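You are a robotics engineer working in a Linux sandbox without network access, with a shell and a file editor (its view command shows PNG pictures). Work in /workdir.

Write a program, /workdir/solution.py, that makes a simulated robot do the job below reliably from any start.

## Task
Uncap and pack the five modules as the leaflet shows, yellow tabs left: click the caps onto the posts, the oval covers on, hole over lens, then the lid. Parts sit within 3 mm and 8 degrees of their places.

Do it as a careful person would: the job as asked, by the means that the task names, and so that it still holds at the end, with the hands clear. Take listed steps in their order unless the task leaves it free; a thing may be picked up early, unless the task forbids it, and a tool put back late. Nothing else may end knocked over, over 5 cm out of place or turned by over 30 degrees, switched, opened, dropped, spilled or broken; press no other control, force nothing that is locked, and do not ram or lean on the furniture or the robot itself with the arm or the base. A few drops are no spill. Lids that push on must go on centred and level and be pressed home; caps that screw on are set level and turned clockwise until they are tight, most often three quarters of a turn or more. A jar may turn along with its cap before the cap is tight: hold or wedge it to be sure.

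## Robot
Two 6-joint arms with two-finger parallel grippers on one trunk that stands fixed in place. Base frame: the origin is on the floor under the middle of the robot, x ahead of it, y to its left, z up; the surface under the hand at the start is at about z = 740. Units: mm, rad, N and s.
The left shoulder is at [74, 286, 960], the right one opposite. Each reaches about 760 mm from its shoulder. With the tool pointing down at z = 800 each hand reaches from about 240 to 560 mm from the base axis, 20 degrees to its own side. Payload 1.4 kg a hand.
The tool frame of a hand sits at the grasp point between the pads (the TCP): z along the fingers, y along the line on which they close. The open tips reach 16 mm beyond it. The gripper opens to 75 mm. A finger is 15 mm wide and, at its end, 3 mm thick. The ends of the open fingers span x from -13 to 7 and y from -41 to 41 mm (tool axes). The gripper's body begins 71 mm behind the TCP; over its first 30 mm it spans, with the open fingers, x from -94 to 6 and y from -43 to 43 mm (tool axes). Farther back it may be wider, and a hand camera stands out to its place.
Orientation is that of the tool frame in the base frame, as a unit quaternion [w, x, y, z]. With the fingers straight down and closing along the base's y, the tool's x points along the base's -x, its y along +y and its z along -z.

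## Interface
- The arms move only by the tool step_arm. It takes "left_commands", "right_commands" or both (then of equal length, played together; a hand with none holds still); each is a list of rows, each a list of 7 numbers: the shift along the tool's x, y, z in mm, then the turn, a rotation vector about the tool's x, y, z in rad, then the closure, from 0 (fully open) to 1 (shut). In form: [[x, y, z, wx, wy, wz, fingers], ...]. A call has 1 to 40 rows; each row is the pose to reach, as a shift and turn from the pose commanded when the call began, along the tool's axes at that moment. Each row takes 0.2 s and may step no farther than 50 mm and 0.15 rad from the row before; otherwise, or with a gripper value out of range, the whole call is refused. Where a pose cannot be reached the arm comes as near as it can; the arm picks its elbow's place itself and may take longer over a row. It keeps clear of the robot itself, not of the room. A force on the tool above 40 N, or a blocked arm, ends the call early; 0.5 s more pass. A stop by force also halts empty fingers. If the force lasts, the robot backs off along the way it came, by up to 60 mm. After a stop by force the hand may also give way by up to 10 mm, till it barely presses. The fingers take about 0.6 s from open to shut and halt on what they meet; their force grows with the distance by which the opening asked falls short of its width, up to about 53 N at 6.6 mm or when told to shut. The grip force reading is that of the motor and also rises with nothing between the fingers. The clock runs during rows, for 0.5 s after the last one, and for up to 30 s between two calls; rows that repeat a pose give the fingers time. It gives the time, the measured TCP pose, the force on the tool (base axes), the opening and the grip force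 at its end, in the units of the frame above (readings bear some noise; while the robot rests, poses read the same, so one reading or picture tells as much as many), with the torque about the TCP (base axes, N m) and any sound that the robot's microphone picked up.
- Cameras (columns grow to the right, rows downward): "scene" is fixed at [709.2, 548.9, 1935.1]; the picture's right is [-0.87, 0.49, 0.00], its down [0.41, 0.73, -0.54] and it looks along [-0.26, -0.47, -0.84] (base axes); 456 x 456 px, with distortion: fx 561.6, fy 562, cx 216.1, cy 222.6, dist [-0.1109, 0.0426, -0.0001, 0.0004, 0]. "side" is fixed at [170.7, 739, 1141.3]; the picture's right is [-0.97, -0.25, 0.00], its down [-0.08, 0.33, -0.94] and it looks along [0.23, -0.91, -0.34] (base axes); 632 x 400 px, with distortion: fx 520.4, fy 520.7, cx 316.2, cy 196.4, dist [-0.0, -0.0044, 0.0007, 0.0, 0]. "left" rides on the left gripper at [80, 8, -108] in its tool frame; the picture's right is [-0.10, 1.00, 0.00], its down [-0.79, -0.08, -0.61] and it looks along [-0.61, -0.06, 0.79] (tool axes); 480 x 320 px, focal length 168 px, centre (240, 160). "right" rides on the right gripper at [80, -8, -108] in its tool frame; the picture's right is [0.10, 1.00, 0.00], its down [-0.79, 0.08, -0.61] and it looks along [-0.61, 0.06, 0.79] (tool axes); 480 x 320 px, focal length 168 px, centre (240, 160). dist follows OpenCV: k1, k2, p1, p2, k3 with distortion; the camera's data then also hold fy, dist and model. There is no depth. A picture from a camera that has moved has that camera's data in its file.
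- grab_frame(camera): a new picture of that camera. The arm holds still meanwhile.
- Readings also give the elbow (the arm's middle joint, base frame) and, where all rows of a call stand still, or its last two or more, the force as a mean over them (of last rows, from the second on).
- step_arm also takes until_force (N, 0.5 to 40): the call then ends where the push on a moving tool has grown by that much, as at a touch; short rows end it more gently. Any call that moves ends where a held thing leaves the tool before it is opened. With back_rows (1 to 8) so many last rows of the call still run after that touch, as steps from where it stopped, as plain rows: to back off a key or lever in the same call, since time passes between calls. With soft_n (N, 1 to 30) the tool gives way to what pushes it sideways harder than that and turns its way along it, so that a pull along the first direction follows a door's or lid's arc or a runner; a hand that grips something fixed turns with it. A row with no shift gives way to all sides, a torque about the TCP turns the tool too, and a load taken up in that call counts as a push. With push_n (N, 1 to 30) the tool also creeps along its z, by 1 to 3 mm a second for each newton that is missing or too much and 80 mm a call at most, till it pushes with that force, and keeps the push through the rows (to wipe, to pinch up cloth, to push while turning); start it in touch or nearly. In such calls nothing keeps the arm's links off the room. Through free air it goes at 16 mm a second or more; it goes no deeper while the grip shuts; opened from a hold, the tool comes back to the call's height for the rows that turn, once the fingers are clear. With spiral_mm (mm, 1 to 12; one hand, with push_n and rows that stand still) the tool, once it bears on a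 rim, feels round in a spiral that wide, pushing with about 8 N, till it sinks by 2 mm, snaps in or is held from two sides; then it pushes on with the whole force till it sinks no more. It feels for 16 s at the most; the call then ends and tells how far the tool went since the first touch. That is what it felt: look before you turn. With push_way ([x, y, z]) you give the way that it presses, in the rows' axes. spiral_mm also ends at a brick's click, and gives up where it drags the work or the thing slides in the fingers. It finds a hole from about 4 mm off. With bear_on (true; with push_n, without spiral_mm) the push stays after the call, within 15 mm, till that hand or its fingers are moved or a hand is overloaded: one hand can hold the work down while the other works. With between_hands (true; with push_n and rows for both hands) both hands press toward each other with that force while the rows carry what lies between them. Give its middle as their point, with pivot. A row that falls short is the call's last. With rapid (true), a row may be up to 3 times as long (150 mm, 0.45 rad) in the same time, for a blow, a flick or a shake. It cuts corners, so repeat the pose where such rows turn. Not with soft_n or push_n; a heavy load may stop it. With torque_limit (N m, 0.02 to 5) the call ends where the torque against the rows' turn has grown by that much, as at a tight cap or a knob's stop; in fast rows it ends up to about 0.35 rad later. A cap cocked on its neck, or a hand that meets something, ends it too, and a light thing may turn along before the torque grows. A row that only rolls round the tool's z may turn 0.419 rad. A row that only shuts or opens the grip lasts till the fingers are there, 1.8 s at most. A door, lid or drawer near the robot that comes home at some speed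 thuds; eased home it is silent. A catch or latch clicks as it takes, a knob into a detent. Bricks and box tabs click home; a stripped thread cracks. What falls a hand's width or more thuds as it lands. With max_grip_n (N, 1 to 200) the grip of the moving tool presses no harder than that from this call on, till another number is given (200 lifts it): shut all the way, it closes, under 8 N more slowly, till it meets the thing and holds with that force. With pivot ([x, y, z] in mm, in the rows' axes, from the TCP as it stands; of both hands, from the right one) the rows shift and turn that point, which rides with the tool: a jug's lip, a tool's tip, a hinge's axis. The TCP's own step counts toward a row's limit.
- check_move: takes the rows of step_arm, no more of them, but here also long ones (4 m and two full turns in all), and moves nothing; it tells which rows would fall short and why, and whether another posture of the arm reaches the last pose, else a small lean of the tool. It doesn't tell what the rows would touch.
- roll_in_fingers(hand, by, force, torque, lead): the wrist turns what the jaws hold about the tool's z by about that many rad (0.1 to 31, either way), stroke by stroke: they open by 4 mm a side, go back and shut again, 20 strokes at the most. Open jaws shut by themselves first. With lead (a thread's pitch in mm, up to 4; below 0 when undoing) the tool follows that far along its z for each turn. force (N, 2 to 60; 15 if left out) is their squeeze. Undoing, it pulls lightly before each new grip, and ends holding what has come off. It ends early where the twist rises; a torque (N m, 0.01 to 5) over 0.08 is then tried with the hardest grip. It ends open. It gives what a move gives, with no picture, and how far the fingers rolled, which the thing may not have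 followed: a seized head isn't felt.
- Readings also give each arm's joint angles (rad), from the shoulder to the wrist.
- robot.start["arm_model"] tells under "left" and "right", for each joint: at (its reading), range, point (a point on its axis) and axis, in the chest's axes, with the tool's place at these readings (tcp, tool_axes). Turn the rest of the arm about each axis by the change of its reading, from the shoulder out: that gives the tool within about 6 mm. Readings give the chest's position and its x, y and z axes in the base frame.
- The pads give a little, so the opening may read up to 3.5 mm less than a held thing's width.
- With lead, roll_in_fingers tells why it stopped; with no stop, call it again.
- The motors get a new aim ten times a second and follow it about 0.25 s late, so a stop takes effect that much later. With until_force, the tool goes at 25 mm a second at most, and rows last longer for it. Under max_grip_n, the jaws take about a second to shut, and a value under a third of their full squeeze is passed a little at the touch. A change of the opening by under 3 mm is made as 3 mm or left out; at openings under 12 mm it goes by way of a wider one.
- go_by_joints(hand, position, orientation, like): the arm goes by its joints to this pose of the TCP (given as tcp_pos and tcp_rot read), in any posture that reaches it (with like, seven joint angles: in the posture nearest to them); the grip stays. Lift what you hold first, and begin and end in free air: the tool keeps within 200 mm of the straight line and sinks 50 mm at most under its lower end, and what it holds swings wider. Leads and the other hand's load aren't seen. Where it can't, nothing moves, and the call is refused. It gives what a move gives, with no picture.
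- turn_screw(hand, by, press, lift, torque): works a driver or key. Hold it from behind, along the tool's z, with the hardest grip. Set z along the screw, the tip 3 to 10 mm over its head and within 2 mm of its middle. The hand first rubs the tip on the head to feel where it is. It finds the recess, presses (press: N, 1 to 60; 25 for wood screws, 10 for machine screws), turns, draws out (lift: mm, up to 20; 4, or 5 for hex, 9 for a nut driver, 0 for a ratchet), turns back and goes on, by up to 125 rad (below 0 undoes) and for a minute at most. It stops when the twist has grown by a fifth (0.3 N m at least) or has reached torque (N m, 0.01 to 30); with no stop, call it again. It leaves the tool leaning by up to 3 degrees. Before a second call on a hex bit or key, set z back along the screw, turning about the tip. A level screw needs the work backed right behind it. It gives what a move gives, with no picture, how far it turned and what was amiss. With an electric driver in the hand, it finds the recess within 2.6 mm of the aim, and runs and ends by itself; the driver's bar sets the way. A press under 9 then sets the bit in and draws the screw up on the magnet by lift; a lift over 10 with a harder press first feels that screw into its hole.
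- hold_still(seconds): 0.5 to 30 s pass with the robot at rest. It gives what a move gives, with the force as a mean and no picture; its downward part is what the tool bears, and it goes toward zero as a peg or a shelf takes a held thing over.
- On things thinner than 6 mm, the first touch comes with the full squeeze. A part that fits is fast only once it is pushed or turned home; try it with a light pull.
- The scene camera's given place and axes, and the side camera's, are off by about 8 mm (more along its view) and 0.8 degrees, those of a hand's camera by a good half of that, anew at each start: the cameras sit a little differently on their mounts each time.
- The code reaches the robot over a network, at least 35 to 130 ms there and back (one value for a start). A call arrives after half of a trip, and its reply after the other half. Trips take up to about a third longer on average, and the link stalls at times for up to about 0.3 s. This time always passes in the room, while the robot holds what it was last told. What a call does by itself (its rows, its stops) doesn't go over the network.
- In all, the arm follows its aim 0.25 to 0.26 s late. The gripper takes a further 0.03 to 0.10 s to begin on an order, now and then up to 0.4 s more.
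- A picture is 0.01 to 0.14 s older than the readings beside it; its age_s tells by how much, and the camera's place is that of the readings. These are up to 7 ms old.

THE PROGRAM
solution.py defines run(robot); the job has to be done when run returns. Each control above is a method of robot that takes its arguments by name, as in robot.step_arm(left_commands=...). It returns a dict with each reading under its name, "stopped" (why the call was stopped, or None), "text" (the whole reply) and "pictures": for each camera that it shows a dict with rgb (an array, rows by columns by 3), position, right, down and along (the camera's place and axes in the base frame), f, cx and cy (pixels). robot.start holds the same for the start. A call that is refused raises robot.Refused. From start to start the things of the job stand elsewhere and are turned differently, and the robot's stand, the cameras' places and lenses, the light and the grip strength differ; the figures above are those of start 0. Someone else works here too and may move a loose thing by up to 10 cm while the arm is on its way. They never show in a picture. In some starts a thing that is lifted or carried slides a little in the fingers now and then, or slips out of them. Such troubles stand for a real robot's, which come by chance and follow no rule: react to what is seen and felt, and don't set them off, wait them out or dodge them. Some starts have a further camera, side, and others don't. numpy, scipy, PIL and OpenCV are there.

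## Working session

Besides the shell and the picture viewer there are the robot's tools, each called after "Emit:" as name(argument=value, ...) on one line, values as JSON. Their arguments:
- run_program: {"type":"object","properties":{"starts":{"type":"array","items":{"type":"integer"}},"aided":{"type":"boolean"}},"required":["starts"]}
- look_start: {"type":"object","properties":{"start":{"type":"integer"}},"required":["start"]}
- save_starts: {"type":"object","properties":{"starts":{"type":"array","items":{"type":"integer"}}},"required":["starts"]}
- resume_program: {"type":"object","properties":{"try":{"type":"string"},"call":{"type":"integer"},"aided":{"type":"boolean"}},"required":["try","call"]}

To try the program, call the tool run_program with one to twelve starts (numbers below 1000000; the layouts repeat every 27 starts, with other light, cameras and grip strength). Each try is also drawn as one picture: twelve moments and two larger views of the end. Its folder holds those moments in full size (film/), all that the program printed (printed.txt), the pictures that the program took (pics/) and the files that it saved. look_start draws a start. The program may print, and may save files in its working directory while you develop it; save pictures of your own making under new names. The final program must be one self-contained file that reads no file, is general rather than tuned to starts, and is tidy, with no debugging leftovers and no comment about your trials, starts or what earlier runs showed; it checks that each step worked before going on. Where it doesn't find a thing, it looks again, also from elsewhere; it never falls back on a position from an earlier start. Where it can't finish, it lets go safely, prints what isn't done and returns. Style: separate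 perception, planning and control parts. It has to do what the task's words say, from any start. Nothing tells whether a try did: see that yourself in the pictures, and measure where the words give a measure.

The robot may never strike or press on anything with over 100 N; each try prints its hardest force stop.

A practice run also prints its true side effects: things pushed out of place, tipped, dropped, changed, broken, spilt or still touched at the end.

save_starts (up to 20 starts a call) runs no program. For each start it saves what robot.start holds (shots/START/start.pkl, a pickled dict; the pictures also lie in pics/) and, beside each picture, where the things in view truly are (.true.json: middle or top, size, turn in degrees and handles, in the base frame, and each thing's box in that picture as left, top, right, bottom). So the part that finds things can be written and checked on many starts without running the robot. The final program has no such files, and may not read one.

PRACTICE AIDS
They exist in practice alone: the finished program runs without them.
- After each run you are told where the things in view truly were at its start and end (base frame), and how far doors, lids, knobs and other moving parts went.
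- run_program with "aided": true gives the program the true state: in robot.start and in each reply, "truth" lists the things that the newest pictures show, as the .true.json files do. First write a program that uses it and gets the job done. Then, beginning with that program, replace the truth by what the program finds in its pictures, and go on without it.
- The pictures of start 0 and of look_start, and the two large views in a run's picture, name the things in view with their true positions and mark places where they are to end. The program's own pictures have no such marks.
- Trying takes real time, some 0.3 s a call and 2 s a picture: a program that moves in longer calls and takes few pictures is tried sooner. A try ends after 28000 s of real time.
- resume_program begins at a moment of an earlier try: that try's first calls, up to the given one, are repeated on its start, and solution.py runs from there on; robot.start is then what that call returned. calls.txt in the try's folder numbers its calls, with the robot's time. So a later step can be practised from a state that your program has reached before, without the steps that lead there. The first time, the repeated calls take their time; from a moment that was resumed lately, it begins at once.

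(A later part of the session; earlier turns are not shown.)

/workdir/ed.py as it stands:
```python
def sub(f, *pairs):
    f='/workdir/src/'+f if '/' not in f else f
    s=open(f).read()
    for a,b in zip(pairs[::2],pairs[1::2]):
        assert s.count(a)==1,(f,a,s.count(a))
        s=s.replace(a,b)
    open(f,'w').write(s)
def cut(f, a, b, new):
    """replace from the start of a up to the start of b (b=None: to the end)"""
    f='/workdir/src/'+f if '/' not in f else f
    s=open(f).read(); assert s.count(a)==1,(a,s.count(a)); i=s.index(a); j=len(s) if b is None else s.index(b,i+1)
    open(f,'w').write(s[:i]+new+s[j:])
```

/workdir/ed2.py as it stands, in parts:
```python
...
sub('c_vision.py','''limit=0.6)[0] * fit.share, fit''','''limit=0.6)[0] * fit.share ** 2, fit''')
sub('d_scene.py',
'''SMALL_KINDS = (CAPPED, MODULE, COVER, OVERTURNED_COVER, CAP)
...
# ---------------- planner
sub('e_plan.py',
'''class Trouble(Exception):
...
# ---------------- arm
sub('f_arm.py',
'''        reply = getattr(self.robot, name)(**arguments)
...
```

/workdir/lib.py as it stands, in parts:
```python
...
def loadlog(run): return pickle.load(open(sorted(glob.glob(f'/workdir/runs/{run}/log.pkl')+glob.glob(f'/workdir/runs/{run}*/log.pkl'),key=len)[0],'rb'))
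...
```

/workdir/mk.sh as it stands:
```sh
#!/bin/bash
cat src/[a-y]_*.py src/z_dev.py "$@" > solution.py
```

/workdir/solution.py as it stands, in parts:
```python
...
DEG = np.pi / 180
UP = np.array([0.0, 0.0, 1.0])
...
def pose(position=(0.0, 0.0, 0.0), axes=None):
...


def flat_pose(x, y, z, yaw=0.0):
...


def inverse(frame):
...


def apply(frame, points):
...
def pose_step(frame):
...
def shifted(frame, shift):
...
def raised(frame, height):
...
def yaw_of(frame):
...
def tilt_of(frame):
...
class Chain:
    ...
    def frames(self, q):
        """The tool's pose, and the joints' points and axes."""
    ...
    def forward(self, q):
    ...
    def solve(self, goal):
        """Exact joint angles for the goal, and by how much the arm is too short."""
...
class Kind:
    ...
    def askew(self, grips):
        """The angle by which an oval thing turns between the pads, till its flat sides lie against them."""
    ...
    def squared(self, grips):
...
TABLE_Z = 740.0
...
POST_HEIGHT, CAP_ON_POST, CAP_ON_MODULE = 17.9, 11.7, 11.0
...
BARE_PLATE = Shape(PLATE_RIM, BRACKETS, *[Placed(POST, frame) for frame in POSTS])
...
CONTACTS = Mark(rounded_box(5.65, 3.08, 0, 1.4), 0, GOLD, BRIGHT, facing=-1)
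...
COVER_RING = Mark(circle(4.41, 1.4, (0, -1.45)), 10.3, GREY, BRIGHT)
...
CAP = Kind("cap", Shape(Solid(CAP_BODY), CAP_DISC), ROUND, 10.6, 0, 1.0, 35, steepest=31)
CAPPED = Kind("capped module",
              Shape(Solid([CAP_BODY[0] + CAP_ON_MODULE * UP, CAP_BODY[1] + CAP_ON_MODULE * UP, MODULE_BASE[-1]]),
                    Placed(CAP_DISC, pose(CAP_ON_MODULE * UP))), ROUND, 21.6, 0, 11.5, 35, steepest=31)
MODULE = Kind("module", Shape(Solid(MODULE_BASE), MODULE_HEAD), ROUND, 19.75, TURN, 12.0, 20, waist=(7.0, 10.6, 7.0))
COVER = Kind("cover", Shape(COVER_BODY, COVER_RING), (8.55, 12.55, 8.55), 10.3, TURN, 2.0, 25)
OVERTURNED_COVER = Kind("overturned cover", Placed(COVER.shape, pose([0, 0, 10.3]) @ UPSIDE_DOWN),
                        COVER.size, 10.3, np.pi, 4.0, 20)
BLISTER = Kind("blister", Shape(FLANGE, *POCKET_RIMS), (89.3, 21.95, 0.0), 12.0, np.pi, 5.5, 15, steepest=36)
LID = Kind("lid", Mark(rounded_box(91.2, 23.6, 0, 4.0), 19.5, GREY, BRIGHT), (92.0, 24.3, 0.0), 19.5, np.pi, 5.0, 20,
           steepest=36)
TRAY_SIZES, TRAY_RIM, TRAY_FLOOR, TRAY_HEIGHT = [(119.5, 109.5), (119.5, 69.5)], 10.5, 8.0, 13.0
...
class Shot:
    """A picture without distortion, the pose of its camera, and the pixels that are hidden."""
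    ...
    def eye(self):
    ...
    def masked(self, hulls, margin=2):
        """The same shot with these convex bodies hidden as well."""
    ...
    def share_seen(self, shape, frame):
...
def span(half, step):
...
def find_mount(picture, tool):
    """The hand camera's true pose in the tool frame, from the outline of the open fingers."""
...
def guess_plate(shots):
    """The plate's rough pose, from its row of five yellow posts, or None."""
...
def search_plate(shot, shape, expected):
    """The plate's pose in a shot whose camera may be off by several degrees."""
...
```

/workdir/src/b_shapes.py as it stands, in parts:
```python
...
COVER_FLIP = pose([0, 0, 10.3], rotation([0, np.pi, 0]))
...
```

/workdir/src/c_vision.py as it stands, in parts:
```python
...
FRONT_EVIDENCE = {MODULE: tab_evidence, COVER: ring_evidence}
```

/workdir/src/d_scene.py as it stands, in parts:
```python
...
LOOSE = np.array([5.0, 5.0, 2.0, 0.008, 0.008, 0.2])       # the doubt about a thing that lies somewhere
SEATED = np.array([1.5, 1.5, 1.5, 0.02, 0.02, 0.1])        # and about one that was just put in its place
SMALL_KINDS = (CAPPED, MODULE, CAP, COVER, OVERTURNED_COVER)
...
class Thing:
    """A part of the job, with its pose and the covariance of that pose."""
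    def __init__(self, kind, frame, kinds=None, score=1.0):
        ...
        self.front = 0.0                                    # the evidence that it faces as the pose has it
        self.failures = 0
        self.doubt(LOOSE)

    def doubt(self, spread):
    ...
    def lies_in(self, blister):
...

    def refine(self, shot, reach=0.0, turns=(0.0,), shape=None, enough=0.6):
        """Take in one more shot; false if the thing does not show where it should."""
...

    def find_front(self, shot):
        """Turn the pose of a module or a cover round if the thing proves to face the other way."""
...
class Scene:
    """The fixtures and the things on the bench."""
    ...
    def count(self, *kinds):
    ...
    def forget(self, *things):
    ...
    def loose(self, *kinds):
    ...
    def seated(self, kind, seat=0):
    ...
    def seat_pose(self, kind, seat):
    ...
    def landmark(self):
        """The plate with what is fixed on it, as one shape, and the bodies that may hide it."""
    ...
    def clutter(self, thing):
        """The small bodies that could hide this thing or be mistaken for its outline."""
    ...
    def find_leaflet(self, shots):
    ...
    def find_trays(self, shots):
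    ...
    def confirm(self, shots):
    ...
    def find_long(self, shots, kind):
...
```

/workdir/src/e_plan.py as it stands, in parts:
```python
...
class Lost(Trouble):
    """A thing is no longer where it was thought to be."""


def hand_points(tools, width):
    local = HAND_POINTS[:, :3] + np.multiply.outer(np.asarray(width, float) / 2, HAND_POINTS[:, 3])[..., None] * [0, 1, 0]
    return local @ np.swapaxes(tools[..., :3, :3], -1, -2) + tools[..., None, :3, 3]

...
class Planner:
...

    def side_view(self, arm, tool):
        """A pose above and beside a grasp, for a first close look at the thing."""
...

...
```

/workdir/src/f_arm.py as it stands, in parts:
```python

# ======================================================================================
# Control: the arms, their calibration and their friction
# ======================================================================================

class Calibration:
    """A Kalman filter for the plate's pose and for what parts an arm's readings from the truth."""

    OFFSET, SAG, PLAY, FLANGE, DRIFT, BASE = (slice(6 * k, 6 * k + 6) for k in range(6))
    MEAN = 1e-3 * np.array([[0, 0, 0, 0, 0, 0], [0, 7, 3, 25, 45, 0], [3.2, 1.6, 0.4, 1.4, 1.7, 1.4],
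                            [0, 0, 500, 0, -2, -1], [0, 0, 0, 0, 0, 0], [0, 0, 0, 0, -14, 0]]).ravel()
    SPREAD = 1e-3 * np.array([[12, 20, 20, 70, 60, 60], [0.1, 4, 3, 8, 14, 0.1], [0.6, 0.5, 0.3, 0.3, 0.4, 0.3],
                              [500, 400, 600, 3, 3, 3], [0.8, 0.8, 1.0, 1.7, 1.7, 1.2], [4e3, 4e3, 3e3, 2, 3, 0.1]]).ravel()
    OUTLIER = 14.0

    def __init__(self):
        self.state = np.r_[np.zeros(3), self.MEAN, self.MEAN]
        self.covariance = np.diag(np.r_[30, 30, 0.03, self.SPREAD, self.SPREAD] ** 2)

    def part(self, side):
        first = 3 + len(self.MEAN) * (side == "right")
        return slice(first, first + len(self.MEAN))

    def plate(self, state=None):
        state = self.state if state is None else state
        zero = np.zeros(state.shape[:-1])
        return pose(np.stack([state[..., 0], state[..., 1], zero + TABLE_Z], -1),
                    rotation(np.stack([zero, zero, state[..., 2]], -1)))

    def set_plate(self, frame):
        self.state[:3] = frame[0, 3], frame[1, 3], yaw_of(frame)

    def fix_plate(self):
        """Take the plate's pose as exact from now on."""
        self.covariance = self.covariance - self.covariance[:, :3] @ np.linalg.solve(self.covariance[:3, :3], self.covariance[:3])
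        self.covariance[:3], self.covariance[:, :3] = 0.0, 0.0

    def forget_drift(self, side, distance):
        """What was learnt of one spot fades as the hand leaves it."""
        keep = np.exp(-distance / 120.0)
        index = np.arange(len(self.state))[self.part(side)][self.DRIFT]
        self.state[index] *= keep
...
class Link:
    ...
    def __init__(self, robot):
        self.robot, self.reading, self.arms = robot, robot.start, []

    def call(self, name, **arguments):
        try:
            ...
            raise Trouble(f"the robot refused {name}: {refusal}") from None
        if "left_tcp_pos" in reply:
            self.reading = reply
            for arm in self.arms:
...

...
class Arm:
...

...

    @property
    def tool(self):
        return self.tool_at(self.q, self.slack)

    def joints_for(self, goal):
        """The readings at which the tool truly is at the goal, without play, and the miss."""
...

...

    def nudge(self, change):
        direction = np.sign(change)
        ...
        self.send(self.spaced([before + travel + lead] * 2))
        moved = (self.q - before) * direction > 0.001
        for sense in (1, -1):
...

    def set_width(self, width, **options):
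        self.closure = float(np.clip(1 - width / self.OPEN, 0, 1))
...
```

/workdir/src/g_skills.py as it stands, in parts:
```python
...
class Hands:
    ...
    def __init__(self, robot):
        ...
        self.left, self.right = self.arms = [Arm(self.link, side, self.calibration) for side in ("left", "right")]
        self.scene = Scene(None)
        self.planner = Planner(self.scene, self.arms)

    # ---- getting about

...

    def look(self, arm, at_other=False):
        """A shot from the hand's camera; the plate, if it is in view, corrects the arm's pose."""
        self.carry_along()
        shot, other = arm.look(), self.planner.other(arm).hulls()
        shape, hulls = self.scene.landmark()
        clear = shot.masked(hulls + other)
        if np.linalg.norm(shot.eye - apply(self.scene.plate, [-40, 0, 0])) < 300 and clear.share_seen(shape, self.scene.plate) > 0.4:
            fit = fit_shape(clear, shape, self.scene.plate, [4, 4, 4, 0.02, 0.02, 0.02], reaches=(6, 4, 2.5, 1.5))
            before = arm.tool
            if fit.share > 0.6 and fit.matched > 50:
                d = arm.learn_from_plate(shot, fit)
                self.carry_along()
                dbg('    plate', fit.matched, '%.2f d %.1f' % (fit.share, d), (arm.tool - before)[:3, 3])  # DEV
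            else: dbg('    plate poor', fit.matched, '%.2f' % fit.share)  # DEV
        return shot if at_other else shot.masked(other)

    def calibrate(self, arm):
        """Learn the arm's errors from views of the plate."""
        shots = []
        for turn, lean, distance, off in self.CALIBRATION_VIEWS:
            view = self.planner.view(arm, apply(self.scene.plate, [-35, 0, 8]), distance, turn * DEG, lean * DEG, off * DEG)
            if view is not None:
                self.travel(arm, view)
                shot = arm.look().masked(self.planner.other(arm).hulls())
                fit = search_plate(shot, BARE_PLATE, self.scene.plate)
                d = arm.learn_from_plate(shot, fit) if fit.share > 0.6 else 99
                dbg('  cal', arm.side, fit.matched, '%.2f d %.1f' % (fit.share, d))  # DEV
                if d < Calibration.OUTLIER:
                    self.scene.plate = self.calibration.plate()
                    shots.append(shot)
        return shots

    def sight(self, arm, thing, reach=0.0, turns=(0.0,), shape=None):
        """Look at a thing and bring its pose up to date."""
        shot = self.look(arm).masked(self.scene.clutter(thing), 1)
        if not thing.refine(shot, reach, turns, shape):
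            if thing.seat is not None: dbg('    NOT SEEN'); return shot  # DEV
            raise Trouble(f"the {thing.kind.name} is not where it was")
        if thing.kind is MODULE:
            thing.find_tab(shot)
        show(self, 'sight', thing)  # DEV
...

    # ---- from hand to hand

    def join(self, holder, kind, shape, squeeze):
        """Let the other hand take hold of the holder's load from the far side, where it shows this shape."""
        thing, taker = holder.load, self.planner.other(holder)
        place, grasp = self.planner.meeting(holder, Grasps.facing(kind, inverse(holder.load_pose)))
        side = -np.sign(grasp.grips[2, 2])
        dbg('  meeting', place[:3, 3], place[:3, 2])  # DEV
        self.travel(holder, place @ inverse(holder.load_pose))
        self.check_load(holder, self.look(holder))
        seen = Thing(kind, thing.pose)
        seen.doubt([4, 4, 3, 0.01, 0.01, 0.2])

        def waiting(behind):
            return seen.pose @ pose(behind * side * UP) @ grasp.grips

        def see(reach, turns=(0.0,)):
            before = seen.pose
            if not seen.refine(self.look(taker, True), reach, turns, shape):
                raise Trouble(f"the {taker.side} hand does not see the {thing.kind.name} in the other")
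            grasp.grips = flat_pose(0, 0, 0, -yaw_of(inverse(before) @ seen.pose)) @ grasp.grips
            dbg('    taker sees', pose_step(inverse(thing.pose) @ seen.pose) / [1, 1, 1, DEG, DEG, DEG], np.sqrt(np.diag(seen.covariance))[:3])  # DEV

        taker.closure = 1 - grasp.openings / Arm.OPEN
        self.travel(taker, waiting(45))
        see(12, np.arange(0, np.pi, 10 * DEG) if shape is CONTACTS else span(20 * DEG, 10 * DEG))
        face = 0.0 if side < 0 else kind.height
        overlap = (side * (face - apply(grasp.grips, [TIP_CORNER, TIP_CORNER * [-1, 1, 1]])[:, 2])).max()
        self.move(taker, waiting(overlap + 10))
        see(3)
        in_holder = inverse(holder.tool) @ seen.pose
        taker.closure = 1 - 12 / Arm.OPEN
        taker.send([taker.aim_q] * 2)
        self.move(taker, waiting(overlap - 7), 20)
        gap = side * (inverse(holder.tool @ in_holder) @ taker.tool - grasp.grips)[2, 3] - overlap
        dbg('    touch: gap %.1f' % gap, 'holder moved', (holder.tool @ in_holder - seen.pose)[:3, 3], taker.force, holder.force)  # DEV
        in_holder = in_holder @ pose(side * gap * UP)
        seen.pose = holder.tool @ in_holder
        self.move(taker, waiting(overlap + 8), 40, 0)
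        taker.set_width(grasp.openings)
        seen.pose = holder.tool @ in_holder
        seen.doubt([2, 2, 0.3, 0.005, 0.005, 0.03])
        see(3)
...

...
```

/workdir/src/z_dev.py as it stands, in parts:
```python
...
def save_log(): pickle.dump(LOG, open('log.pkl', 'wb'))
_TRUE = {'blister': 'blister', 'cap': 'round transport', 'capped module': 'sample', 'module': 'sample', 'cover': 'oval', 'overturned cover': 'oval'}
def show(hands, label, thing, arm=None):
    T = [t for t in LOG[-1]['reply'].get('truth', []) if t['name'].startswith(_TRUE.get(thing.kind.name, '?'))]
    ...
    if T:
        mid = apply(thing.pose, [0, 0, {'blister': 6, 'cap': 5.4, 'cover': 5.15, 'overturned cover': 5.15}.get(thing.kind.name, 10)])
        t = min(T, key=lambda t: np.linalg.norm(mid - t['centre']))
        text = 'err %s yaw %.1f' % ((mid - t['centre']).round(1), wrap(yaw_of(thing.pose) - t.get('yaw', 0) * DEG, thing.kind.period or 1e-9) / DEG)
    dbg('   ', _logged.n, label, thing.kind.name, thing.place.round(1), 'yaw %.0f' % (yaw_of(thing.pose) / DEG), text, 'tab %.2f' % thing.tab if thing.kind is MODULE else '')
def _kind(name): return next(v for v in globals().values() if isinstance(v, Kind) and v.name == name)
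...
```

```bash
cd /workdir && cat > ed3.py <<'E'
from ed import *
sub('f_arm.py',
'''        self.robot, self.reading, self.arms = robot, robot.start, []
''','''        self.robot, self.reading, self.arms = robot, robot.start, []
        self.clicks = 0
''',
'''        if "left_tcp_pos" in reply:
''','''        self.clicks += any(sound in str(reply.get("heard")) for sound in ("snap", "click", "pop"))
        if "left_tcp_pos" in reply:
''',
'''    def set_width(self''','''    def sweep(self, point):
        """How a point that rides with the tool moves with each of the first three joints."""
        _, points, axes = self.chain.frames(self.q)
        return np.cross(axes, apply(self.chain.forward(self.q), point) - points)[:3].T

    def aim_dip(self, point, target, gap=2.0, tolerance=0.35, tries=6):
        """Nudge the arm until a dip takes this point of the tool to the target; true if it was so already."""
        for attempt in range(tries):
            sweep = self.sweep(point)
            down = sweep[:, 1] / -sweep[2, 1]
            away = target - apply(self.tool, point)
            if np.linalg.norm(away + away[2] * down) < tolerance * (1.5 if attempt == 0 else 1) and abs(away[2] + gap) < 1.2:
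                return attempt == 0
            change = np.linalg.solve(sweep, away - gap * down)
            worth = np.abs(change) * np.linalg.norm(sweep, axis=0) > [0.2, 1.0, 0.2]
            self.nudge(np.r_[change * worth, 0, 0, 0])
        return False

    def dip(self, point, depth):
        """Lower the tool by the second joint alone, so that the friction of the others cannot lead it astray."""
        self.nudge(np.eye(6)[1] * depth / -self.sweep(point)[2, 1], learn=False)

    def set_width(self''',
'def nudge(self, change):','def nudge(self, change, learn=True):',
'moved = (self.q - before) * direction > 0.001','moved = learn & ((self.q - before) * direction > 0.001)')

sub('g_skills.py','Scene(None)','Scene()')
cut('g_skills.py','    def look(self, arm, at_other','    # ---- from hand to hand','''    def look(self, arm, at_other=False):
        """A shot from the hand's camera; the plate, if it is in view, corrects the arm's pose."""
        self.carry_along()
        shot, other = arm.look(), self.planner.other(arm).hulls()
        shape, hulls = self.scene.landmark()
        clear = shot.masked(hulls + other)
        if np.linalg.norm(shot.eye - apply(self.scene.plate, [-40, 0, 0])) < 300 and clear.share_seen(shape, self.scene.plate) > 0.4:
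            fit = fit_shape(clear, shape, self.scene.plate, [4, 4, 4, 0.02, 0.02, 0.02], reaches=(6, 4, 2.5, 1.5))
            before = arm.tool  # DEV
            if fit.share > 0.6 and fit.matched > 50:
                arm.learn_from_plate(shot, fit)
                self.carry_along()
            dbg('    plate', fit.matched, '%.2f' % fit.share, (arm.tool - before)[:3, 3])  # DEV
        return shot if at_other else shot.masked(other)

    def calibrate(self, arm):
        """Learn the arm's errors from views of the plate; gives the shots that showed it."""
        shots = []
        for turn, lean, distance, off in self.CALIBRATION_VIEWS:
            view = self.planner.view(arm, apply(self.scene.plate, [-35, 0, 8]), distance, turn * DEG, lean * DEG, off * DEG)
            if view is not None:
                self.travel(arm, view)
                shot = arm.look().masked(self.planner.other(arm).hulls())
                fit = search_plate(shot, BARE_PLATE, self.scene.plate)
                if fit.share > 0.6 and arm.learn_from_plate(shot, fit) < Calibration.OUTLIER:
                    self.scene.plate = self.calibration.plate()
                    shots.append(shot)
                dbg('  cal', arm.side, fit.matched, '%.2f' % fit.share, len(shots))  # DEV
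        return shots

    def sight(self, arm, thing, reach):
        """Look at a loose thing and bring its pose up to date."""
        shot = self.look(arm).masked(self.scene.clutter(thing), 1)
        if not thing.refine(shot, reach):
            raise Lost(thing, "is not where it was")
        thing.find_front(shot)
        show(self, 'sight', thing)  # DEV

    def recognise(self, arm, thing):
        """Take a first close look at a thing, which may lie otherwise, or be something else, than it seemed."""
        shot = self.look(arm).masked(self.scene.clutter(thing), 1)
        thing.doubt(LOOSE)
        if len(thing.kinds) > 1 or thing.kind in (COVER, OVERTURNED_COVER):
            found = self.scene.identify([shot], thing.pose, thing.kinds, 12)
            if found is None:
                raise Lost(thing, "is not where it was")
            agree = np.sign(found.pose[:3, 0] @ thing.pose[:3, 0])
            front = found.front + agree * thing.front * (found.kind is thing.kind)
            thing.kind, thing.pose, thing.front = found.kind, found.pose, front
        if not thing.refine(shot, 12, span(24 * DEG, 8 * DEG) if thing.kind.period else [0]):
            raise Lost(thing, "is not where it was")
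        thing.find_front(shot)
        show(self, 'recognise', thing)  # DEV

    def inspect(self, arm, things):
        """Look at things in their seats from aslant; gives those that do not show there."""
        places = np.array([thing.place for thing in things])
        distance = 230 if any(thing.kind.long for thing in things) else 150 + np.ptp(places, axis=0).max() / 4
        missing = list(things)
        for turn, lean in ((0, 28), (25, 18)):
            view = self.planner.view(arm, places.mean(0) + 10 * UP, distance, self.planner.square_on(arm, places.mean(0)) + turn * DEG, lean * DEG)
            if view is not None and missing:
                self.travel(arm, view)
                shot = self.look(arm)
                for thing in list(missing):
                    thing.doubt(SEATED * ([1, 1, 0.1, 0.2, 0.2, 0.01] if thing.kind is MODULE else 1))
                    seen = thing.refine(shot, 2, span(12 * DEG, 6 * DEG) if thing.kind is COVER else [0])
                    if seen and (thing.kind not in FRONT_EVIDENCE or FRONT_EVIDENCE[thing.kind](shot, thing.pose) > -0.05):
                        missing.remove(thing)
                    show(self, 'inspect %s %s' % (seen, thing not in missing), thing)  # DEV
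        return missing

    def feel_load(self, arm):
        thing = arm.load
        if thing and arm.width < 2 * min(thing.kind.waist[:2]) - 5:
            arm.load = None
            raise Lost(thing, "slipped out of the fingers")

    def check_load(self, arm, fresh=False):
        """See that the load is still in the fingers, and how it sits there."""
        self.feel_load(arm)
        thing, kind, turns = arm.load, arm.load.kind, [0.0]
        if fresh and kind is MODULE and arm.width < 2 * kind.waist[0] + 1:
            arm.load_pose = inverse(kind.squared(inverse(arm.load_pose)))
            arm.load_pose[1, 3] = 0.0
        elif fresh and kind.oval and abs(kind.askew(inverse(arm.load_pose))) < 60 * DEG:
            turns = np.linspace(0, kind.askew(inverse(arm.load_pose)), 9)
        shot = self.look(arm)
        spread = [0.8, 0.2, 0.8, 0.01, 0.03, 0.03] if fresh else [0.15, 0.15, 0.15, 0.005, 0.02, 0.015]
        spin, sinking = np.kron(np.eye(2), arm.load_pose[:3, :3]), np.r_[thing.pose[2, :3], 0, 0, 0]
        before = thing.pose
        for reach, wider in ((1.0 if len(turns) > 1 else 0.0, 1), (7.0, 4)):
            thing.doubt((spin.T @ np.diag(np.square(spread)) @ spin + 0.7 * np.outer(sinking, sinking)) * wider ** 2)
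            if thing.refine(shot, reach, turns, enough=0.5 if kind is LID else 0.6, drift=0.0):
                arm.load_pose = inverse(arm.tool) @ thing.pose
                dbg('    in hand', wider, inverse(arm.tool)[:3, :3] @ (thing.pose - before)[:3, 3], pose_step(inverse(before) @ thing.pose)[3:] / DEG, 'askew %.1f' % (kind.askew(inverse(arm.load_pose)) / DEG))  # DEV
                show(self, 'held', thing)  # DEV
                return
        raise Trouble(f"the {kind.name} has shifted in the fingers")

    # ---- taking and letting go

    def close_on(self, arm, thing, squeeze):
        width, opening = thing.kind.width(inverse(thing.pose) @ arm.tool), arm.width
        arm.set_width(0, max_grip_n=squeeze)
        dbg('    closed', arm.width, 'expected %.1f' % width)  # DEV
        if not 2 * min(thing.kind.waist[:2]) - 5 < arm.width < width + 3:
            arm.set_width(opening)
            raise Trouble(f"the fingers did not close on the {thing.kind.name}")
        arm.load, arm.load_pose = thing, inverse(arm.tool) @ thing.pose
        arm.load_pose[1, 3] = 0.0

    def let_go(self, arm, gap=4.0):
        self.carry_along()
        arm.set_width(arm.width + 1 + 2 * gap)
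        arm.load = None

    def approach(self, thing, plan_for):
        """Bring a hand close over the thing, as the plan has it, which is made anew if the thing lies otherwise."""
        for _ in range(4):
            plan, kind, before = plan_for(thing), thing.kind, thing.pose
            if plan.arm is None:
                raise Trouble(f"no hand can get at the {kind.name}")
            arm, grip = plan.arm, plan.grasp.grips
            dbg('  plan', kind.name, arm.side, 'cost %.1f' % plan.cost, 'final', plan.final, 'lean %.0f' % (180 - tilt_of(grip) / DEG), 'askew %.0f' % (kind.askew(grip) / DEG), 'open %.1f' % plan.grasp.openings, None if plan.goal is None else plan.goal[:3, 3])  # DEV
            self.stand_by(self.planner.other(arm))
            arm.closure = 1 - plan.grasp.openings / Arm.OPEN
            self.travel(arm, self.planner.side_view(arm, thing.level @ grip))
            self.recognise(arm, thing)
            if thing.kind is not kind:
                raise Trouble(f"what seemed a {kind.name} is a {thing.kind.name}")
            if self.unmoved(before, thing.pose):
                clear = max(kind.height - apply(grip, TIP_CORNER)[2], 0)
                for height in (clear + 18, clear + 5):
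                    self.move(arm, raised(thing.level @ grip, height))
                    self.sight(arm, thing, 3)
                if self.unmoved(before, thing.pose, 1.6):
                    return plan
        raise Trouble(f"the {thing.kind.name} does not show clearly")

    @staticmethod
    def unmoved(before, after, leeway=1.0):
        change = pose_step(inverse(before) @ after)
        return np.linalg.norm(change[:2]) < 5 * leeway and abs(change[5]) < 10 * DEG * leeway

    def take(self, thing, plan_for):
        """Pick a thing up; gives the arm that has it."""
        if self.planner.lift(thing).cost > 9:
            self.slide(thing)
        plan = self.approach(thing, plan_for)
        arm, goal = plan.arm, thing.level @ plan.grasp.grips
        self.move(arm, goal, 30)
        arm.settle(goal, 0.7, 3)
        dbg('    settled', (arm.tool - goal)[:3, 3])  # DEV
        self.close_on(arm, thing, thing.kind.squeeze)
        self.move(arm, raised(arm.tool, 22), 50)
        self.check_load(arm, fresh=True)
        return arm

    def slide(self, thing):
        """Draw a thing that cannot be gripped where it lies to a better place, the finger tips on its top."""
        plan = self.approach(thing, self.planner.slide)
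        arm, shift = plan.arm, (plan.goal - thing.pose)[:3, 3] * [1, 1, 0]
        pressed = raised(thing.level @ plan.grasp.grips, -8)
        self.move(arm, pressed, 20)
        dbg('    pressed', (arm.tool - pressed)[:3, 3], arm.force)  # DEV
        self.move(arm, shifted(pressed, shift), 35)
        self.move(arm, raised(arm.tool, 45))
        thing.pose = shifted(thing.pose, shift)
        self.recognise(arm, thing)

    # ---- setting down

    def push(self, arm, force, point, shares=(0.3, 0.55, 0.8, 1.0)):
        """Push harder and harder; true if something clicked."""
        base, lead, last, clicks = arm.aim_q, arm.force_lead(force, point), 0.0, self.link.clicks
        for share in shares:
            reply = arm.send(arm.spaced([base + s * lead for s in ((last + share) / 2, share, share, share)]))
            last = share
            dbg('    push %.0f' % (share * np.linalg.norm(force)), arm.force, arm.tool[:3, 3], arm.width)  # DEV
            if self.link.clicks > clicks or reply["stopped"]:
                break
        return self.link.clicks > clicks

    def relax(self, arm):
        arm.send(arm.spaced([arm.q] * 2))
        self.carry_along()

    def holding(self, arm, goal, height=0.0):
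        """The tool's pose with the load this high over its goal."""
        return raised(goal @ inverse(arm.load_pose), height)

    def set_down(self, arm, goal):
        thing = arm.load
        self.travel(arm, self.holding(arm, goal, 14))
        self.feel_load(arm)
        self.look(arm)
        self.move(arm, self.holding(arm, goal, -3), 20)
        self.relax(arm)
        self.let_go(arm)
        thing.pose = flat_pose(*thing.place[:2], goal[2, 3], yaw_of(thing.pose))
        self.move(arm, raised(arm.tool, 40))
        self.recognise(arm, thing)

    def find_foot(self, arm, spot):
        """Stand the load on a known floor for a moment: one camera cannot tell how deep in the fingers it sits."""
        thing = arm.load
        self.travel(arm, self.holding(arm, spot, 12))
        self.check_load(arm)
        self.move(arm, self.holding(arm, spot, -6), 15)
        shot = self.look(arm)
        ray = thing.place - shot.eye
        error = ray * (spot[2, 3] - thing.place[2]) / ray[2]
        dbg('    foot', error, 'tips %.1f' % (hand_points(arm.tool, arm.width)[:, 2].min() - spot[2, 3]), arm.force)  # DEV
        if np.linalg.norm(error) < 6:
            arm.load_pose = inverse(arm.tool) @ shifted(thing.pose, error)
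        self.move(arm, raised(arm.tool, 26), 40, 0)

    def line_up(self, arm, goal, height):
        """Bring the load to this height over its goal, looking at it on the way down."""
        here = arm.load.place - goal[:3, 3]
        if np.linalg.norm(here[:2]) < 80 and here[2] > height and abs(yaw_of(inverse(goal) @ arm.load.pose)) < 0.2:
            self.move(arm, self.holding(arm, goal, height + 8))
        else:
            self.travel(arm, self.holding(arm, goal, height + 14))
        self.check_load(arm)
        self.move(arm, self.holding(arm, goal, height + 2), 30)
        self.check_load(arm)
        arm.settle(self.holding(arm, goal, height), 0.6, 4)
        self.carry_along()
        checkpoint(self, arm=arm.side, goal=goal)  # DEV
        show(self, 'lined', arm.load, arm)  # DEV

    def work_in(self, arm, goal, entry):
        """Feel gently for the way onto a seat that leaves little play."""
        mouth = raised(goal, entry)
        for aside in ([0, 0], [0, 0], [1.2, 0], [-1.2, 0], [0, 1.2], [0, -1.2]):
            for _ in range(3):
                self.check_load(arm)
                if arm.aim_dip(arm.load_pose[:3, 3], apply(mouth, [*aside, 0])):
                    break
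            self.carry_along()
            for depth in (arm.load.place[2] - mouth[2, 3] + 3, 3):
                arm.dip(arm.load_pose[:3, 3], depth)
                self.check_load(arm)
                dbg('    dipped', aside, pose_step(inverse(mouth) @ arm.load.pose) / [1, 1, 1, DEG, DEG, DEG], arm.force)  # DEV
                if arm.load.place[2] < mouth[2, 3] - 1.5:
                    return
            self.move(arm, raised(arm.tool, 4), 20)
        raise Trouble(f"the {arm.load.kind.name} finds no way onto its seat")

    def press_home(self, thing, force, along=0.0):
        """Press on the top of a thing with the shut finger tips; true if it clicked."""
        before, thing.pose = thing.pose, thing.pose @ pose([along, 0, 0])
        plan, top, thing.pose = self.planner.touch(thing), thing.level, before
        if plan.arm is None:
            raise Trouble(f"no hand can press the {thing.kind.name} home")
        arm, clicks = plan.arm, self.link.clicks
        if self.planner.other(arm).load is None:
            self.stand_by(self.planner.other(arm))
        arm.closure = 1.0
        self.travel(arm, raised(top @ plan.grasp.grips, 14))
        self.look(arm)
        self.move(arm, top @ plan.grasp.grips, 20)
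        self.push(arm, -force * UP, apply(top, thing.kind.height * UP))
        self.relax(arm)
        self.move(arm, raised(arm.tool, 25), 60, 0)
        return self.link.clicks > clicks

''')
cut('g_skills.py','    def join(self',None,'''    def join(self, holder, kind, shape, squeeze):
        """Let the other hand take hold of the holder's load from the far side, where it shows this shape."""
        thing, taker = holder.load, self.planner.other(holder)
        place, grasp = self.planner.meeting(holder, Grasps.facing(kind, inverse(holder.load_pose)))
        side = -np.sign(grasp.grips[2, 2])
        dbg('  meeting', place[:3, 3], place[:3, 2])  # DEV
        self.travel(holder, place @ inverse(holder.load_pose))
        self.check_load(holder)
        seen = Thing(kind, thing.pose)
        seen.doubt([4, 4, 3, 0.01, 0.01, 0.2])

        def waiting(behind):
            return seen.pose @ pose(behind * side * UP) @ grasp.grips

        def see(reach, turns=(0.0,)):
            before = seen.pose
            if not seen.refine(self.look(taker, True), reach, turns, shape):
                raise Trouble(f"the {taker.side} hand does not see the {thing.kind.name} in the other")
            grasp.grips = flat_pose(0, 0, 0, -yaw_of(inverse(before) @ seen.pose)) @ grasp.grips
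            dbg('    taker sees', pose_step(inverse(thing.pose) @ seen.pose) / [1, 1, 1, DEG, DEG, DEG], np.sqrt(np.diag(seen.covariance))[:3])  # DEV

        taker.closure = 1 - grasp.openings / Arm.OPEN
        self.travel(taker, waiting(45))
        with self.backing_off(taker):
            see(12, np.arange(0, np.pi, 10 * DEG) if shape is CONTACTS else [0.0])
            face = 0.0 if side < 0 else kind.height
            overlap = (side * (face - apply(grasp.grips, [TIP_CORNER, TIP_CORNER * [-1, 1, 1]])[:, 2])).max()
            self.move(taker, waiting(overlap + 10))
            see(3)

            in_holder = inverse(holder.tool) @ seen.pose
            taker.set_width(12)
            self.move(taker, waiting(overlap - 7), 20)
            gap = side * (inverse(holder.tool @ in_holder) @ taker.tool - grasp.grips)[2, 3] - overlap
            dbg('    touch: gap %.1f' % gap, 'holder moved', (holder.tool @ in_holder - seen.pose)[:3, 3], taker.force, holder.force)  # DEV
            in_holder = in_holder @ pose(side * gap * UP)
            seen.pose = holder.tool @ in_holder
            self.move(taker, waiting(overlap + 8), 40, 0)
            taker.set_width(grasp.openings)

            seen.pose = holder.tool @ in_holder
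            seen.doubt([2, 2, 0.3, 0.005, 0.005, 0.03])
            see(3)
            self.move(taker, waiting(0), 25)
            taker.settle(waiting(0), 1.0, 3)
            self.feel_load(holder)
            self.close_on(taker, seen, squeeze)
        return seen

    @contextlib.contextmanager
    def backing_off(self, arm):
        """If anything goes wrong near the other hand, this one draws back the way it came."""
        try:
            yield
        except Trouble:
            self.draw_back(arm, -arm.tool[:3, 2])
            raise

    def draw_back(self, arm, way, distance=45.0):
        self.move(arm, shifted(arm.tool, distance * way), 50, 0)

    def pull_apart(self, holder, taker):
        """Draw the holder's part off the taker's, along the axis of the latter."""
        axis, before = taker.load.pose[:3, 2], holder.tool - taker.tool
        popped = self.push(holder, 20 * axis, holder.load.place)
        if not popped and (holder.tool - taker.tool - before)[:3, 3] @ axis < 12:
            self.relax(holder)
            self.let_go(taker, 8)
            self.draw_back(taker, -axis)
            raise Trouble("the cap does not come off")
        self.draw_back(holder, axis)

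    def hand_back(self, giver):
        """Pass a module that is held from below to the other hand, in the postures in which they met."""
        module, taker = giver.load, self.planner.other(giver)
        give, take = (arm.tool_at(*self.met[arm.side]) for arm in (giver, taker))
        place = give @ giver.load_pose
        axis = place[:3, 2]
        take = place @ self.planner.square_grip(taker, MODULE, place, inverse(place) @ take)
        taker.closure = 1 - 36 / Arm.OPEN
        self.travel(taker, shifted(take, 60 * axis))
        self.move(giver, give, 120)
        giver.settle(give, 0.7, 3)
        self.feel_load(giver)
        with self.backing_off(taker):
            self.move(taker, shifted(take, 20 * axis), 50)
            before = module.pose
            module.find_front(self.look(taker, True))
            giver.load_pose = giver.load_pose @ inverse(before) @ module.pose
            self.move(taker, take, 25)
            taker.settle(take, 0.7, 3)
            self.carry_along()
            self.close_on(taker, module, MODULE.squeeze)
        self.let_go(giver, 8)
        self.draw_back(giver, -axis)
        self.stand_by(giver)
        self.check_load(taker, fresh=True)
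        return taker
''')
sub('g_skills.py','''        self.planner = Planner(self.scene, self.arms)
''','''        self.planner = Planner(self.scene, self.arms)
        self.met = {}       # the postures in which the hands last met
''')
sub('e_plan.py','''    """A thing is no longer where it was thought to be."""
''','''    """A thing is no longer where it was thought to be."""

    def __init__(self, thing, how):
        super().__init__(f"the {thing.kind.name} {how}")
        self.thing = thing
''',
'''    def side_view(self''','''    def square_on(self, arm, target):
        """The turn of a view that looks straight across the plate."""
        return yaw_of(self.scene.plate) - np.arctan2(*(target - arm.chain.base)[1::-1])

    def side_view(self''')
sub('d_scene.py','def refine(self, shot, reach=0.0, turns=(0.0,), shape=None, enough=0.6):','def refine(self, shot, reach=0.0, turns=(0.0,), shape=None, enough=0.6):')
sub('g_skills.py',', drift=0.0)',')')
open('src/h_job.py','w').write('''

# ======================================================================================
# The job
# ======================================================================================

class Job(Hands):
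    """The steps of the leaflet, one after the other, each tried again if it goes wrong."""

    STEPS = {BLISTER: "the blister in its nest", CAP: "caps on the posts", MODULE: "modules in the pockets",
             COVER: "covers on the modules", LID: "the lid on the blister"}
    SOURCES = {CAP: (CAP, CAPPED), COVER: (COVER, OVERTURNED_COVER)}
    ENTRY = {CAP: 7.0, BLISTER: 6.0, MODULE: 11.0, COVER: 7.75, LID: 18.0}      # how far each goes into or over its seat
    PUSH = {CAP: 26.0, BLISTER: 5.0, MODULE: 4.0, COVER: 26.0, LID: 8.0}
    SURVEY = {"left": [(300, 180), (300, 400), (470, 400), (470, 180)],
              "right": [(250, -50), (230, -250), (230, -420), (400, -450), (400, -250), (580, -400), (580, -150)]}
    PATIENCE = 10       # the mishaps that are put up with in one step of the leaflet

    def __init__(self, robot):
        super().__init__(robot)
        self.uncapped, self.surveys, self.survey_due = 0, 0, True

    # ---- getting to know the bench

    def prepare(self):
        """Find the plate, and learn the errors of cameras and arms."""
        pictures, shots = dict(self.link.reading["pictures"]), []
        for attempt in range(4):
            for arm in self.arms:
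                mount, share = find_mount(pictures[arm.side], arm.read_pose)
                arm.mount = mount if share > 0.6 or arm.mount is None else arm.mount
                dbg('  mount %.2f' % share)  # DEV
            self.scene.plate = guess_plate([Shot(picture) for picture in pictures.values()])
            if self.scene.plate is not None:
                self.calibration.start_over(self.scene.plate)
                shots = []
                for arm in (self.right, self.left):
                    self.stand_by(self.planner.other(arm))
                    shots.append(self.calibrate(arm))
                if min(map(len, shots)) >= 3:
                    self.calibration.fix_plate()
                    self.scene.find_leaflet(sum(shots, [])[::3])
                    return
            for arm in self.arms:
                self.travel(arm, arm.station(0.25 * attempt - 0.2, 270, 930))
            pictures = {camera: self.link.picture(camera) for camera in pictures}
        self.scene.plate = None
        raise Trouble("the plate with the posts is not to be found")

    def survey(self):
        """Look over the whole bench, each time from other places, for what is missing."""
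        scene, shots = self.scene, []
        aside = 50 * bool(self.surveys) * np.array([np.cos(2.4 * self.surveys), np.sin(2.4 * self.surveys)])
        for arm in self.arms:
            self.stand_by(self.planner.other(arm))
            arm.closure = 0.0
            for target in self.SURVEY[arm.side]:
                view = self.planner.view(arm, np.array([*(target + aside), TABLE_Z]), 270 - 40 * (self.surveys % 2))
                if view is not None:
                    self.travel(arm, view)
                    shots.append(self.look(arm))
        self.surveys, self.survey_due = self.surveys + 1, False
        if len(scene.trays) < len(TRAY_SIZES):
            scene.find_trays(shots)
        scene.confirm(shots)
        for kind in (BLISTER, LID):
            if not scene.count(kind):
                scene.find_long(shots, kind)
        scene.find_small(shots, {CAPPED: 5 - self.uncapped - scene.count(CAPPED), CAP: self.uncapped - scene.count(CAP),
                                 MODULE: self.uncapped - scene.count(MODULE), COVER: 5 - scene.count(COVER, OVERTURNED_COVER)})
        for thing in scene.things: show(self, 'survey', thing) if thing.seat is None else 0  # DEV

    # ---- seats

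    def free_seats(self, kind):
        seats = [seat for seat in range(1 if kind.long else 5) if not self.scene.seated(kind, seat)]
        return [seat for seat in seats if kind is not COVER or self.scene.seated(MODULE, seat)]

    def best_seat(self, thing):
        """The free seat that is easiest to fill with this thing."""
        takings, seats = self.planner.takings(thing), self.free_seats(thing.kind)
        costs = [min(self.planner.direct(thing, self.scene.seat_pose(thing.kind, seat), takings).cost, 9) for seat in seats]
        return seats[int(np.argmin(costs))]

    def bring(self, thing):
        """Take the thing and carry it to a seat, or to a free spot from where that is easier."""
        seat = self.best_seat(thing)
        if thing.kind is COVER:
            self.check_seats(self.right, [self.scene.seated(MODULE, seat)])
        self.deliver(self.take(thing, lambda thing: self.planner.carry(thing, self.scene.seat_pose(thing.kind, seat))), seat)

    def deliver(self, arm, seat):
        thing = arm.load
        plan = self.planner.carry(thing, self.scene.seat_pose(thing.kind, seat))
        dbg('  deliver', thing.kind.name, seat, 'cost %.1f' % plan.cost, plan.final)  # DEV
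        if plan.final:
            self.seat(arm, seat, plan.goal)
        else:
            self.set_down(arm, self.planner.parking(arm) if plan.goal is None else plan.goal)

    def seat(self, arm, seat, goal):
        """Put the load into its seat, press it home and see that it is there."""
        thing, kind, clicks = arm.load, arm.load.kind, self.link.clicks
        spot = self.planner.touch_spot(arm, goal) if kind is COVER else None
        if spot is not None:
            self.find_foot(arm, spot)
        self.line_up(arm, goal, self.ENTRY[kind] + 2.5)
        if kind is COVER:
            self.work_in(arm, goal, self.ENTRY[kind])
        self.move(arm, self.holding(arm, goal, -1), 12)
        dbg('    lowered', pose_step(inverse(goal) @ thing.pose)[:3], arm.force)  # DEV
        if self.link.clicks == clicks:
            self.push(arm, -self.PUSH[kind] * UP, thing.place, (0.3, 0.55, 0.8, 1.0) if self.PUSH[kind] > 5 else (0.5, 1.0))
        self.relax(arm)
        self.let_go(arm)
        thing.pose, thing.seat = self.scene.seat_pose(kind, seat), seat
        self.move(arm, raised(arm.tool, 25), 60, 0)
        thing.home = self.link.clicks > clicks
        checkpoint(self, arm=arm.side)  # DEV
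        self.check_seats(arm, [thing])

    def check_seats(self, arm, things):
        """See that the things are in their seats; one that has clicked home is, even if it shows poorly."""
        if self.planner.other(arm).load is None:
            self.stand_by(self.planner.other(arm))
        for thing in self.inspect(arm, things):
            if not thing.home:
                raise Lost(thing, "is not in its seat")

    # ---- the steps

    def uncap(self, capped):
        """Pull the cap off between the hands, click it onto a post, and put the bare module by."""
        scene = self.scene
        holder = self.take(capped, self.planner.lift)
        taker = self.planner.other(holder)
        module = self.join(holder, MODULE, CONTACTS, 40)
        self.met = {arm.side: (arm.q, arm.slack) for arm in self.arms}
        self.pull_apart(holder, taker)
        cap = Thing(CAP, capped.pose)
        holder.load, holder.load_pose = cap, holder.load_pose @ pose(CAP_ON_MODULE * UP)
        scene.forget(capped)
        scene.things += [cap, module]
        self.uncapped += 1
        self.move(taker, shifted(taker.tool, [-20, 170 * taker.chain.mirror, 0]), 150, 0)
        self.check_load(holder, fresh=True)
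        self.deliver(holder, self.best_seat(cap))
        self.put_by(self.hand_back(taker))

    def put_by(self, arm):
        """Set a bare module down where it is handy for the pocket that will be its own."""
        seat = self.free_seats(MODULE)[len(self.scene.loose(MODULE)) - 1]
        plan = self.planner.relay(arm.load, self.scene.seat_pose(MODULE, seat), self.planner.takings(arm.load))
        self.set_down(arm, self.planner.parking(arm) if plan.goal is None else plan.goal)

    def turn_over(self, overturned):
        """Pass a cover that lies upside down to the other hand, which sets it down the right way up."""
        giver = self.take(overturned, self.planner.lift)
        overturned.kind, giver.load_pose = COVER, giver.load_pose @ COVER_FLIP
        try:
            cover = self.join(giver, COVER, COVER_RING, 30)
        finally:
            overturned.kind, giver.load_pose = OVERTURNED_COVER, giver.load_pose @ COVER_FLIP
        self.scene.forget(overturned)
        self.scene.things.append(cover)
        self.let_go(giver, 8)
        self.draw_back(giver, -cover.pose[:3, 2])
        self.stand_by(giver)
        taker = self.planner.other(giver)
        self.set_down(taker, self.planner.parking(taker))

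    def advance(self, kind):
        """Do one piece of work toward filling the seats of this kind."""
        things = self.scene.loose(*self.SOURCES.get(kind, (kind,)))
        if self.survey_due:
            return self.survey()
        if not things:
            self.survey_due = True
            raise Trouble(f"no {kind.name} is in sight")
        thing = min(things, key=lambda thing: (thing.failures, thing.kind is not kind, self.planner.lift(thing).cost))
        inside = [other for other in self.scene.loose(*SMALL_KINDS) if kind is BLISTER and other.lies_in(thing)]
        try:
            if inside:
                arm = self.take(inside[0], self.planner.lift)
                self.set_down(arm, self.planner.parking(arm))
            else:
                {CAPPED: self.uncap, OVERTURNED_COVER: self.turn_over}.get(thing.kind, self.bring)(thing)
        except Trouble:
            thing.failures += 1
            raise

    def recover(self, trouble):
        """Get both hands free again, with what they hold set down."""
        for _ in range(5):
            dbg('TROUBLE', trouble); checkpoint(self)  # DEV
            if isinstance(trouble, Lost):
                self.scene.forget(trouble.thing)
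                self.survey_due = True
            try:
                for arm in self.arms:
                    self.feel_load(arm)
                for arm in sorted(self.arms, key=lambda arm: arm.from_below):
                    if arm.from_below:
                        self.put_by(self.hand_back(arm))
                    elif arm.load:
                        self.set_down(arm, self.planner.parking(arm))
                return
            except Trouble as another:
                trouble = another
        raise trouble

    def fill(self, kind):
        """Carry out one step of the leaflet, as far as it can be done."""
        mishaps = 0
        for _ in range(40):
            if not self.free_seats(kind) or mishaps > self.PATIENCE:
                break
            try:
                self.advance(kind)
                checkpoint(self)  # DEV
            except Trouble as trouble:
                mishaps += 1
                self.recover(trouble)

    def undone(self):
        counts = {kind: sum(thing.kind is kind and thing.seat is not None for thing in self.scene.things) for kind in self.STEPS}
        return [text if kind.long else f"{5 - counts[kind]} {text}" for kind, text in self.STEPS.items()
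                if counts[kind] < (1 if kind.long else 5)]

    def work(self):
        for kind in self.STEPS:
            if kind is LID and len(self.undone()) > 1:
                break
            self.fill(kind)
            if kind is BLISTER and self.free_seats(kind):
                break
''')
sub('f_arm.py','''    def set_plate(self, frame):
        self.state[:3] = frame[0, 3], frame[1, 3], yaw_of(frame)
''','''    def start_over(self, plate):
        self.state = np.r_[plate[:2, 3], yaw_of(plate), self.MEAN, self.MEAN]
        self.covariance = np.diag(np.r_[30, 30, 0.03, self.SPREAD, self.SPREAD] ** 2)
''','''        self.state = np.r_[np.zeros(3), self.MEAN, self.MEAN]
        self.covariance = np.diag(np.r_[30, 30, 0.03, self.SPREAD, self.SPREAD] ** 2)

    def part''','''        self.start_over(np.eye(4))

    def part''',
'''    def joints_for(self''','''    @property
    def from_below(self):
        return self.load is not None and self.load_pose[2, 2] > 0 and self.load.kind is MODULE

    def joints_for(self''')
sub('d_scene.py','''        self.failures = 0
''','''        self.home = False                                   # whether it has clicked into its seat
        self.failures = 0
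''')
sub('z_dev.py',"'tab %.2f' % thing.tab if thing.kind is MODULE else ''","'front %.2f' % thing.front if thing.kind in FRONT_EVIDENCE else ''","'overturned cover': 'oval'}\n","'overturned cover': 'oval', 'lid': 'clear'}\n","{'blister': 6,","{'blister': 6, 'lid': 9.75,")
E
python ed3.py && python - <<'E'
import pickle,glob
from lib import *
L=loadlog('029'); print({t['name'] for e in L for t in e['reply'].get('truth',[])})
E
cat > e20.py <<'E'
import traceback
def run(robot):
    job = Job(robot)
    try:
        job.prepare(); checkpoint(job)
        job.work()
        for arm in job.arms: job.stand_by(arm)
        print('undone', job.undone(), 'calls', _logged.n, 'cpu %.0f' % time.process_time())
    except Exception:
        dbg(traceback.format_exc()); print('EXC', traceback.format_exc()[-300:])
    finally:
        save_log()
E
./mk.sh e20.py && python -c "import ast;ast.parse(open('solution.py').read())" && python -m pyflakes solution.py 2>/dev/null | head
```

```text
{'blister lid', 'round transport cap', 'blister strip', 'oval face cover', 'sample module'}
```

```bash
cd /workdir && python - <<'E'
from ed import *
sub('z_dev.py',"'blister': 'blister',","'blister': 'blister strip',","'lid': 'clear'","'lid': 'blister lid'")
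E
cat > e21.py <<'E'
import traceback
def run(robot):
    job = Job(robot)
    try:
        job.prepare(); checkpoint(job)
        job.PATIENCE = 2
        job.fill(BLISTER); job.fill(LID)
        for arm in job.arms: job.stand_by(arm)
        print('undone', job.undone(), 'calls', _logged.n, 'cpu %.0f' % time.process_time())
    except Exception:
        dbg(traceback.format_exc()); print('EXC', traceback.format_exc()[-300:])
    finally:
        save_log()
E
./mk.sh e21.py
```

```text
(no output)
```

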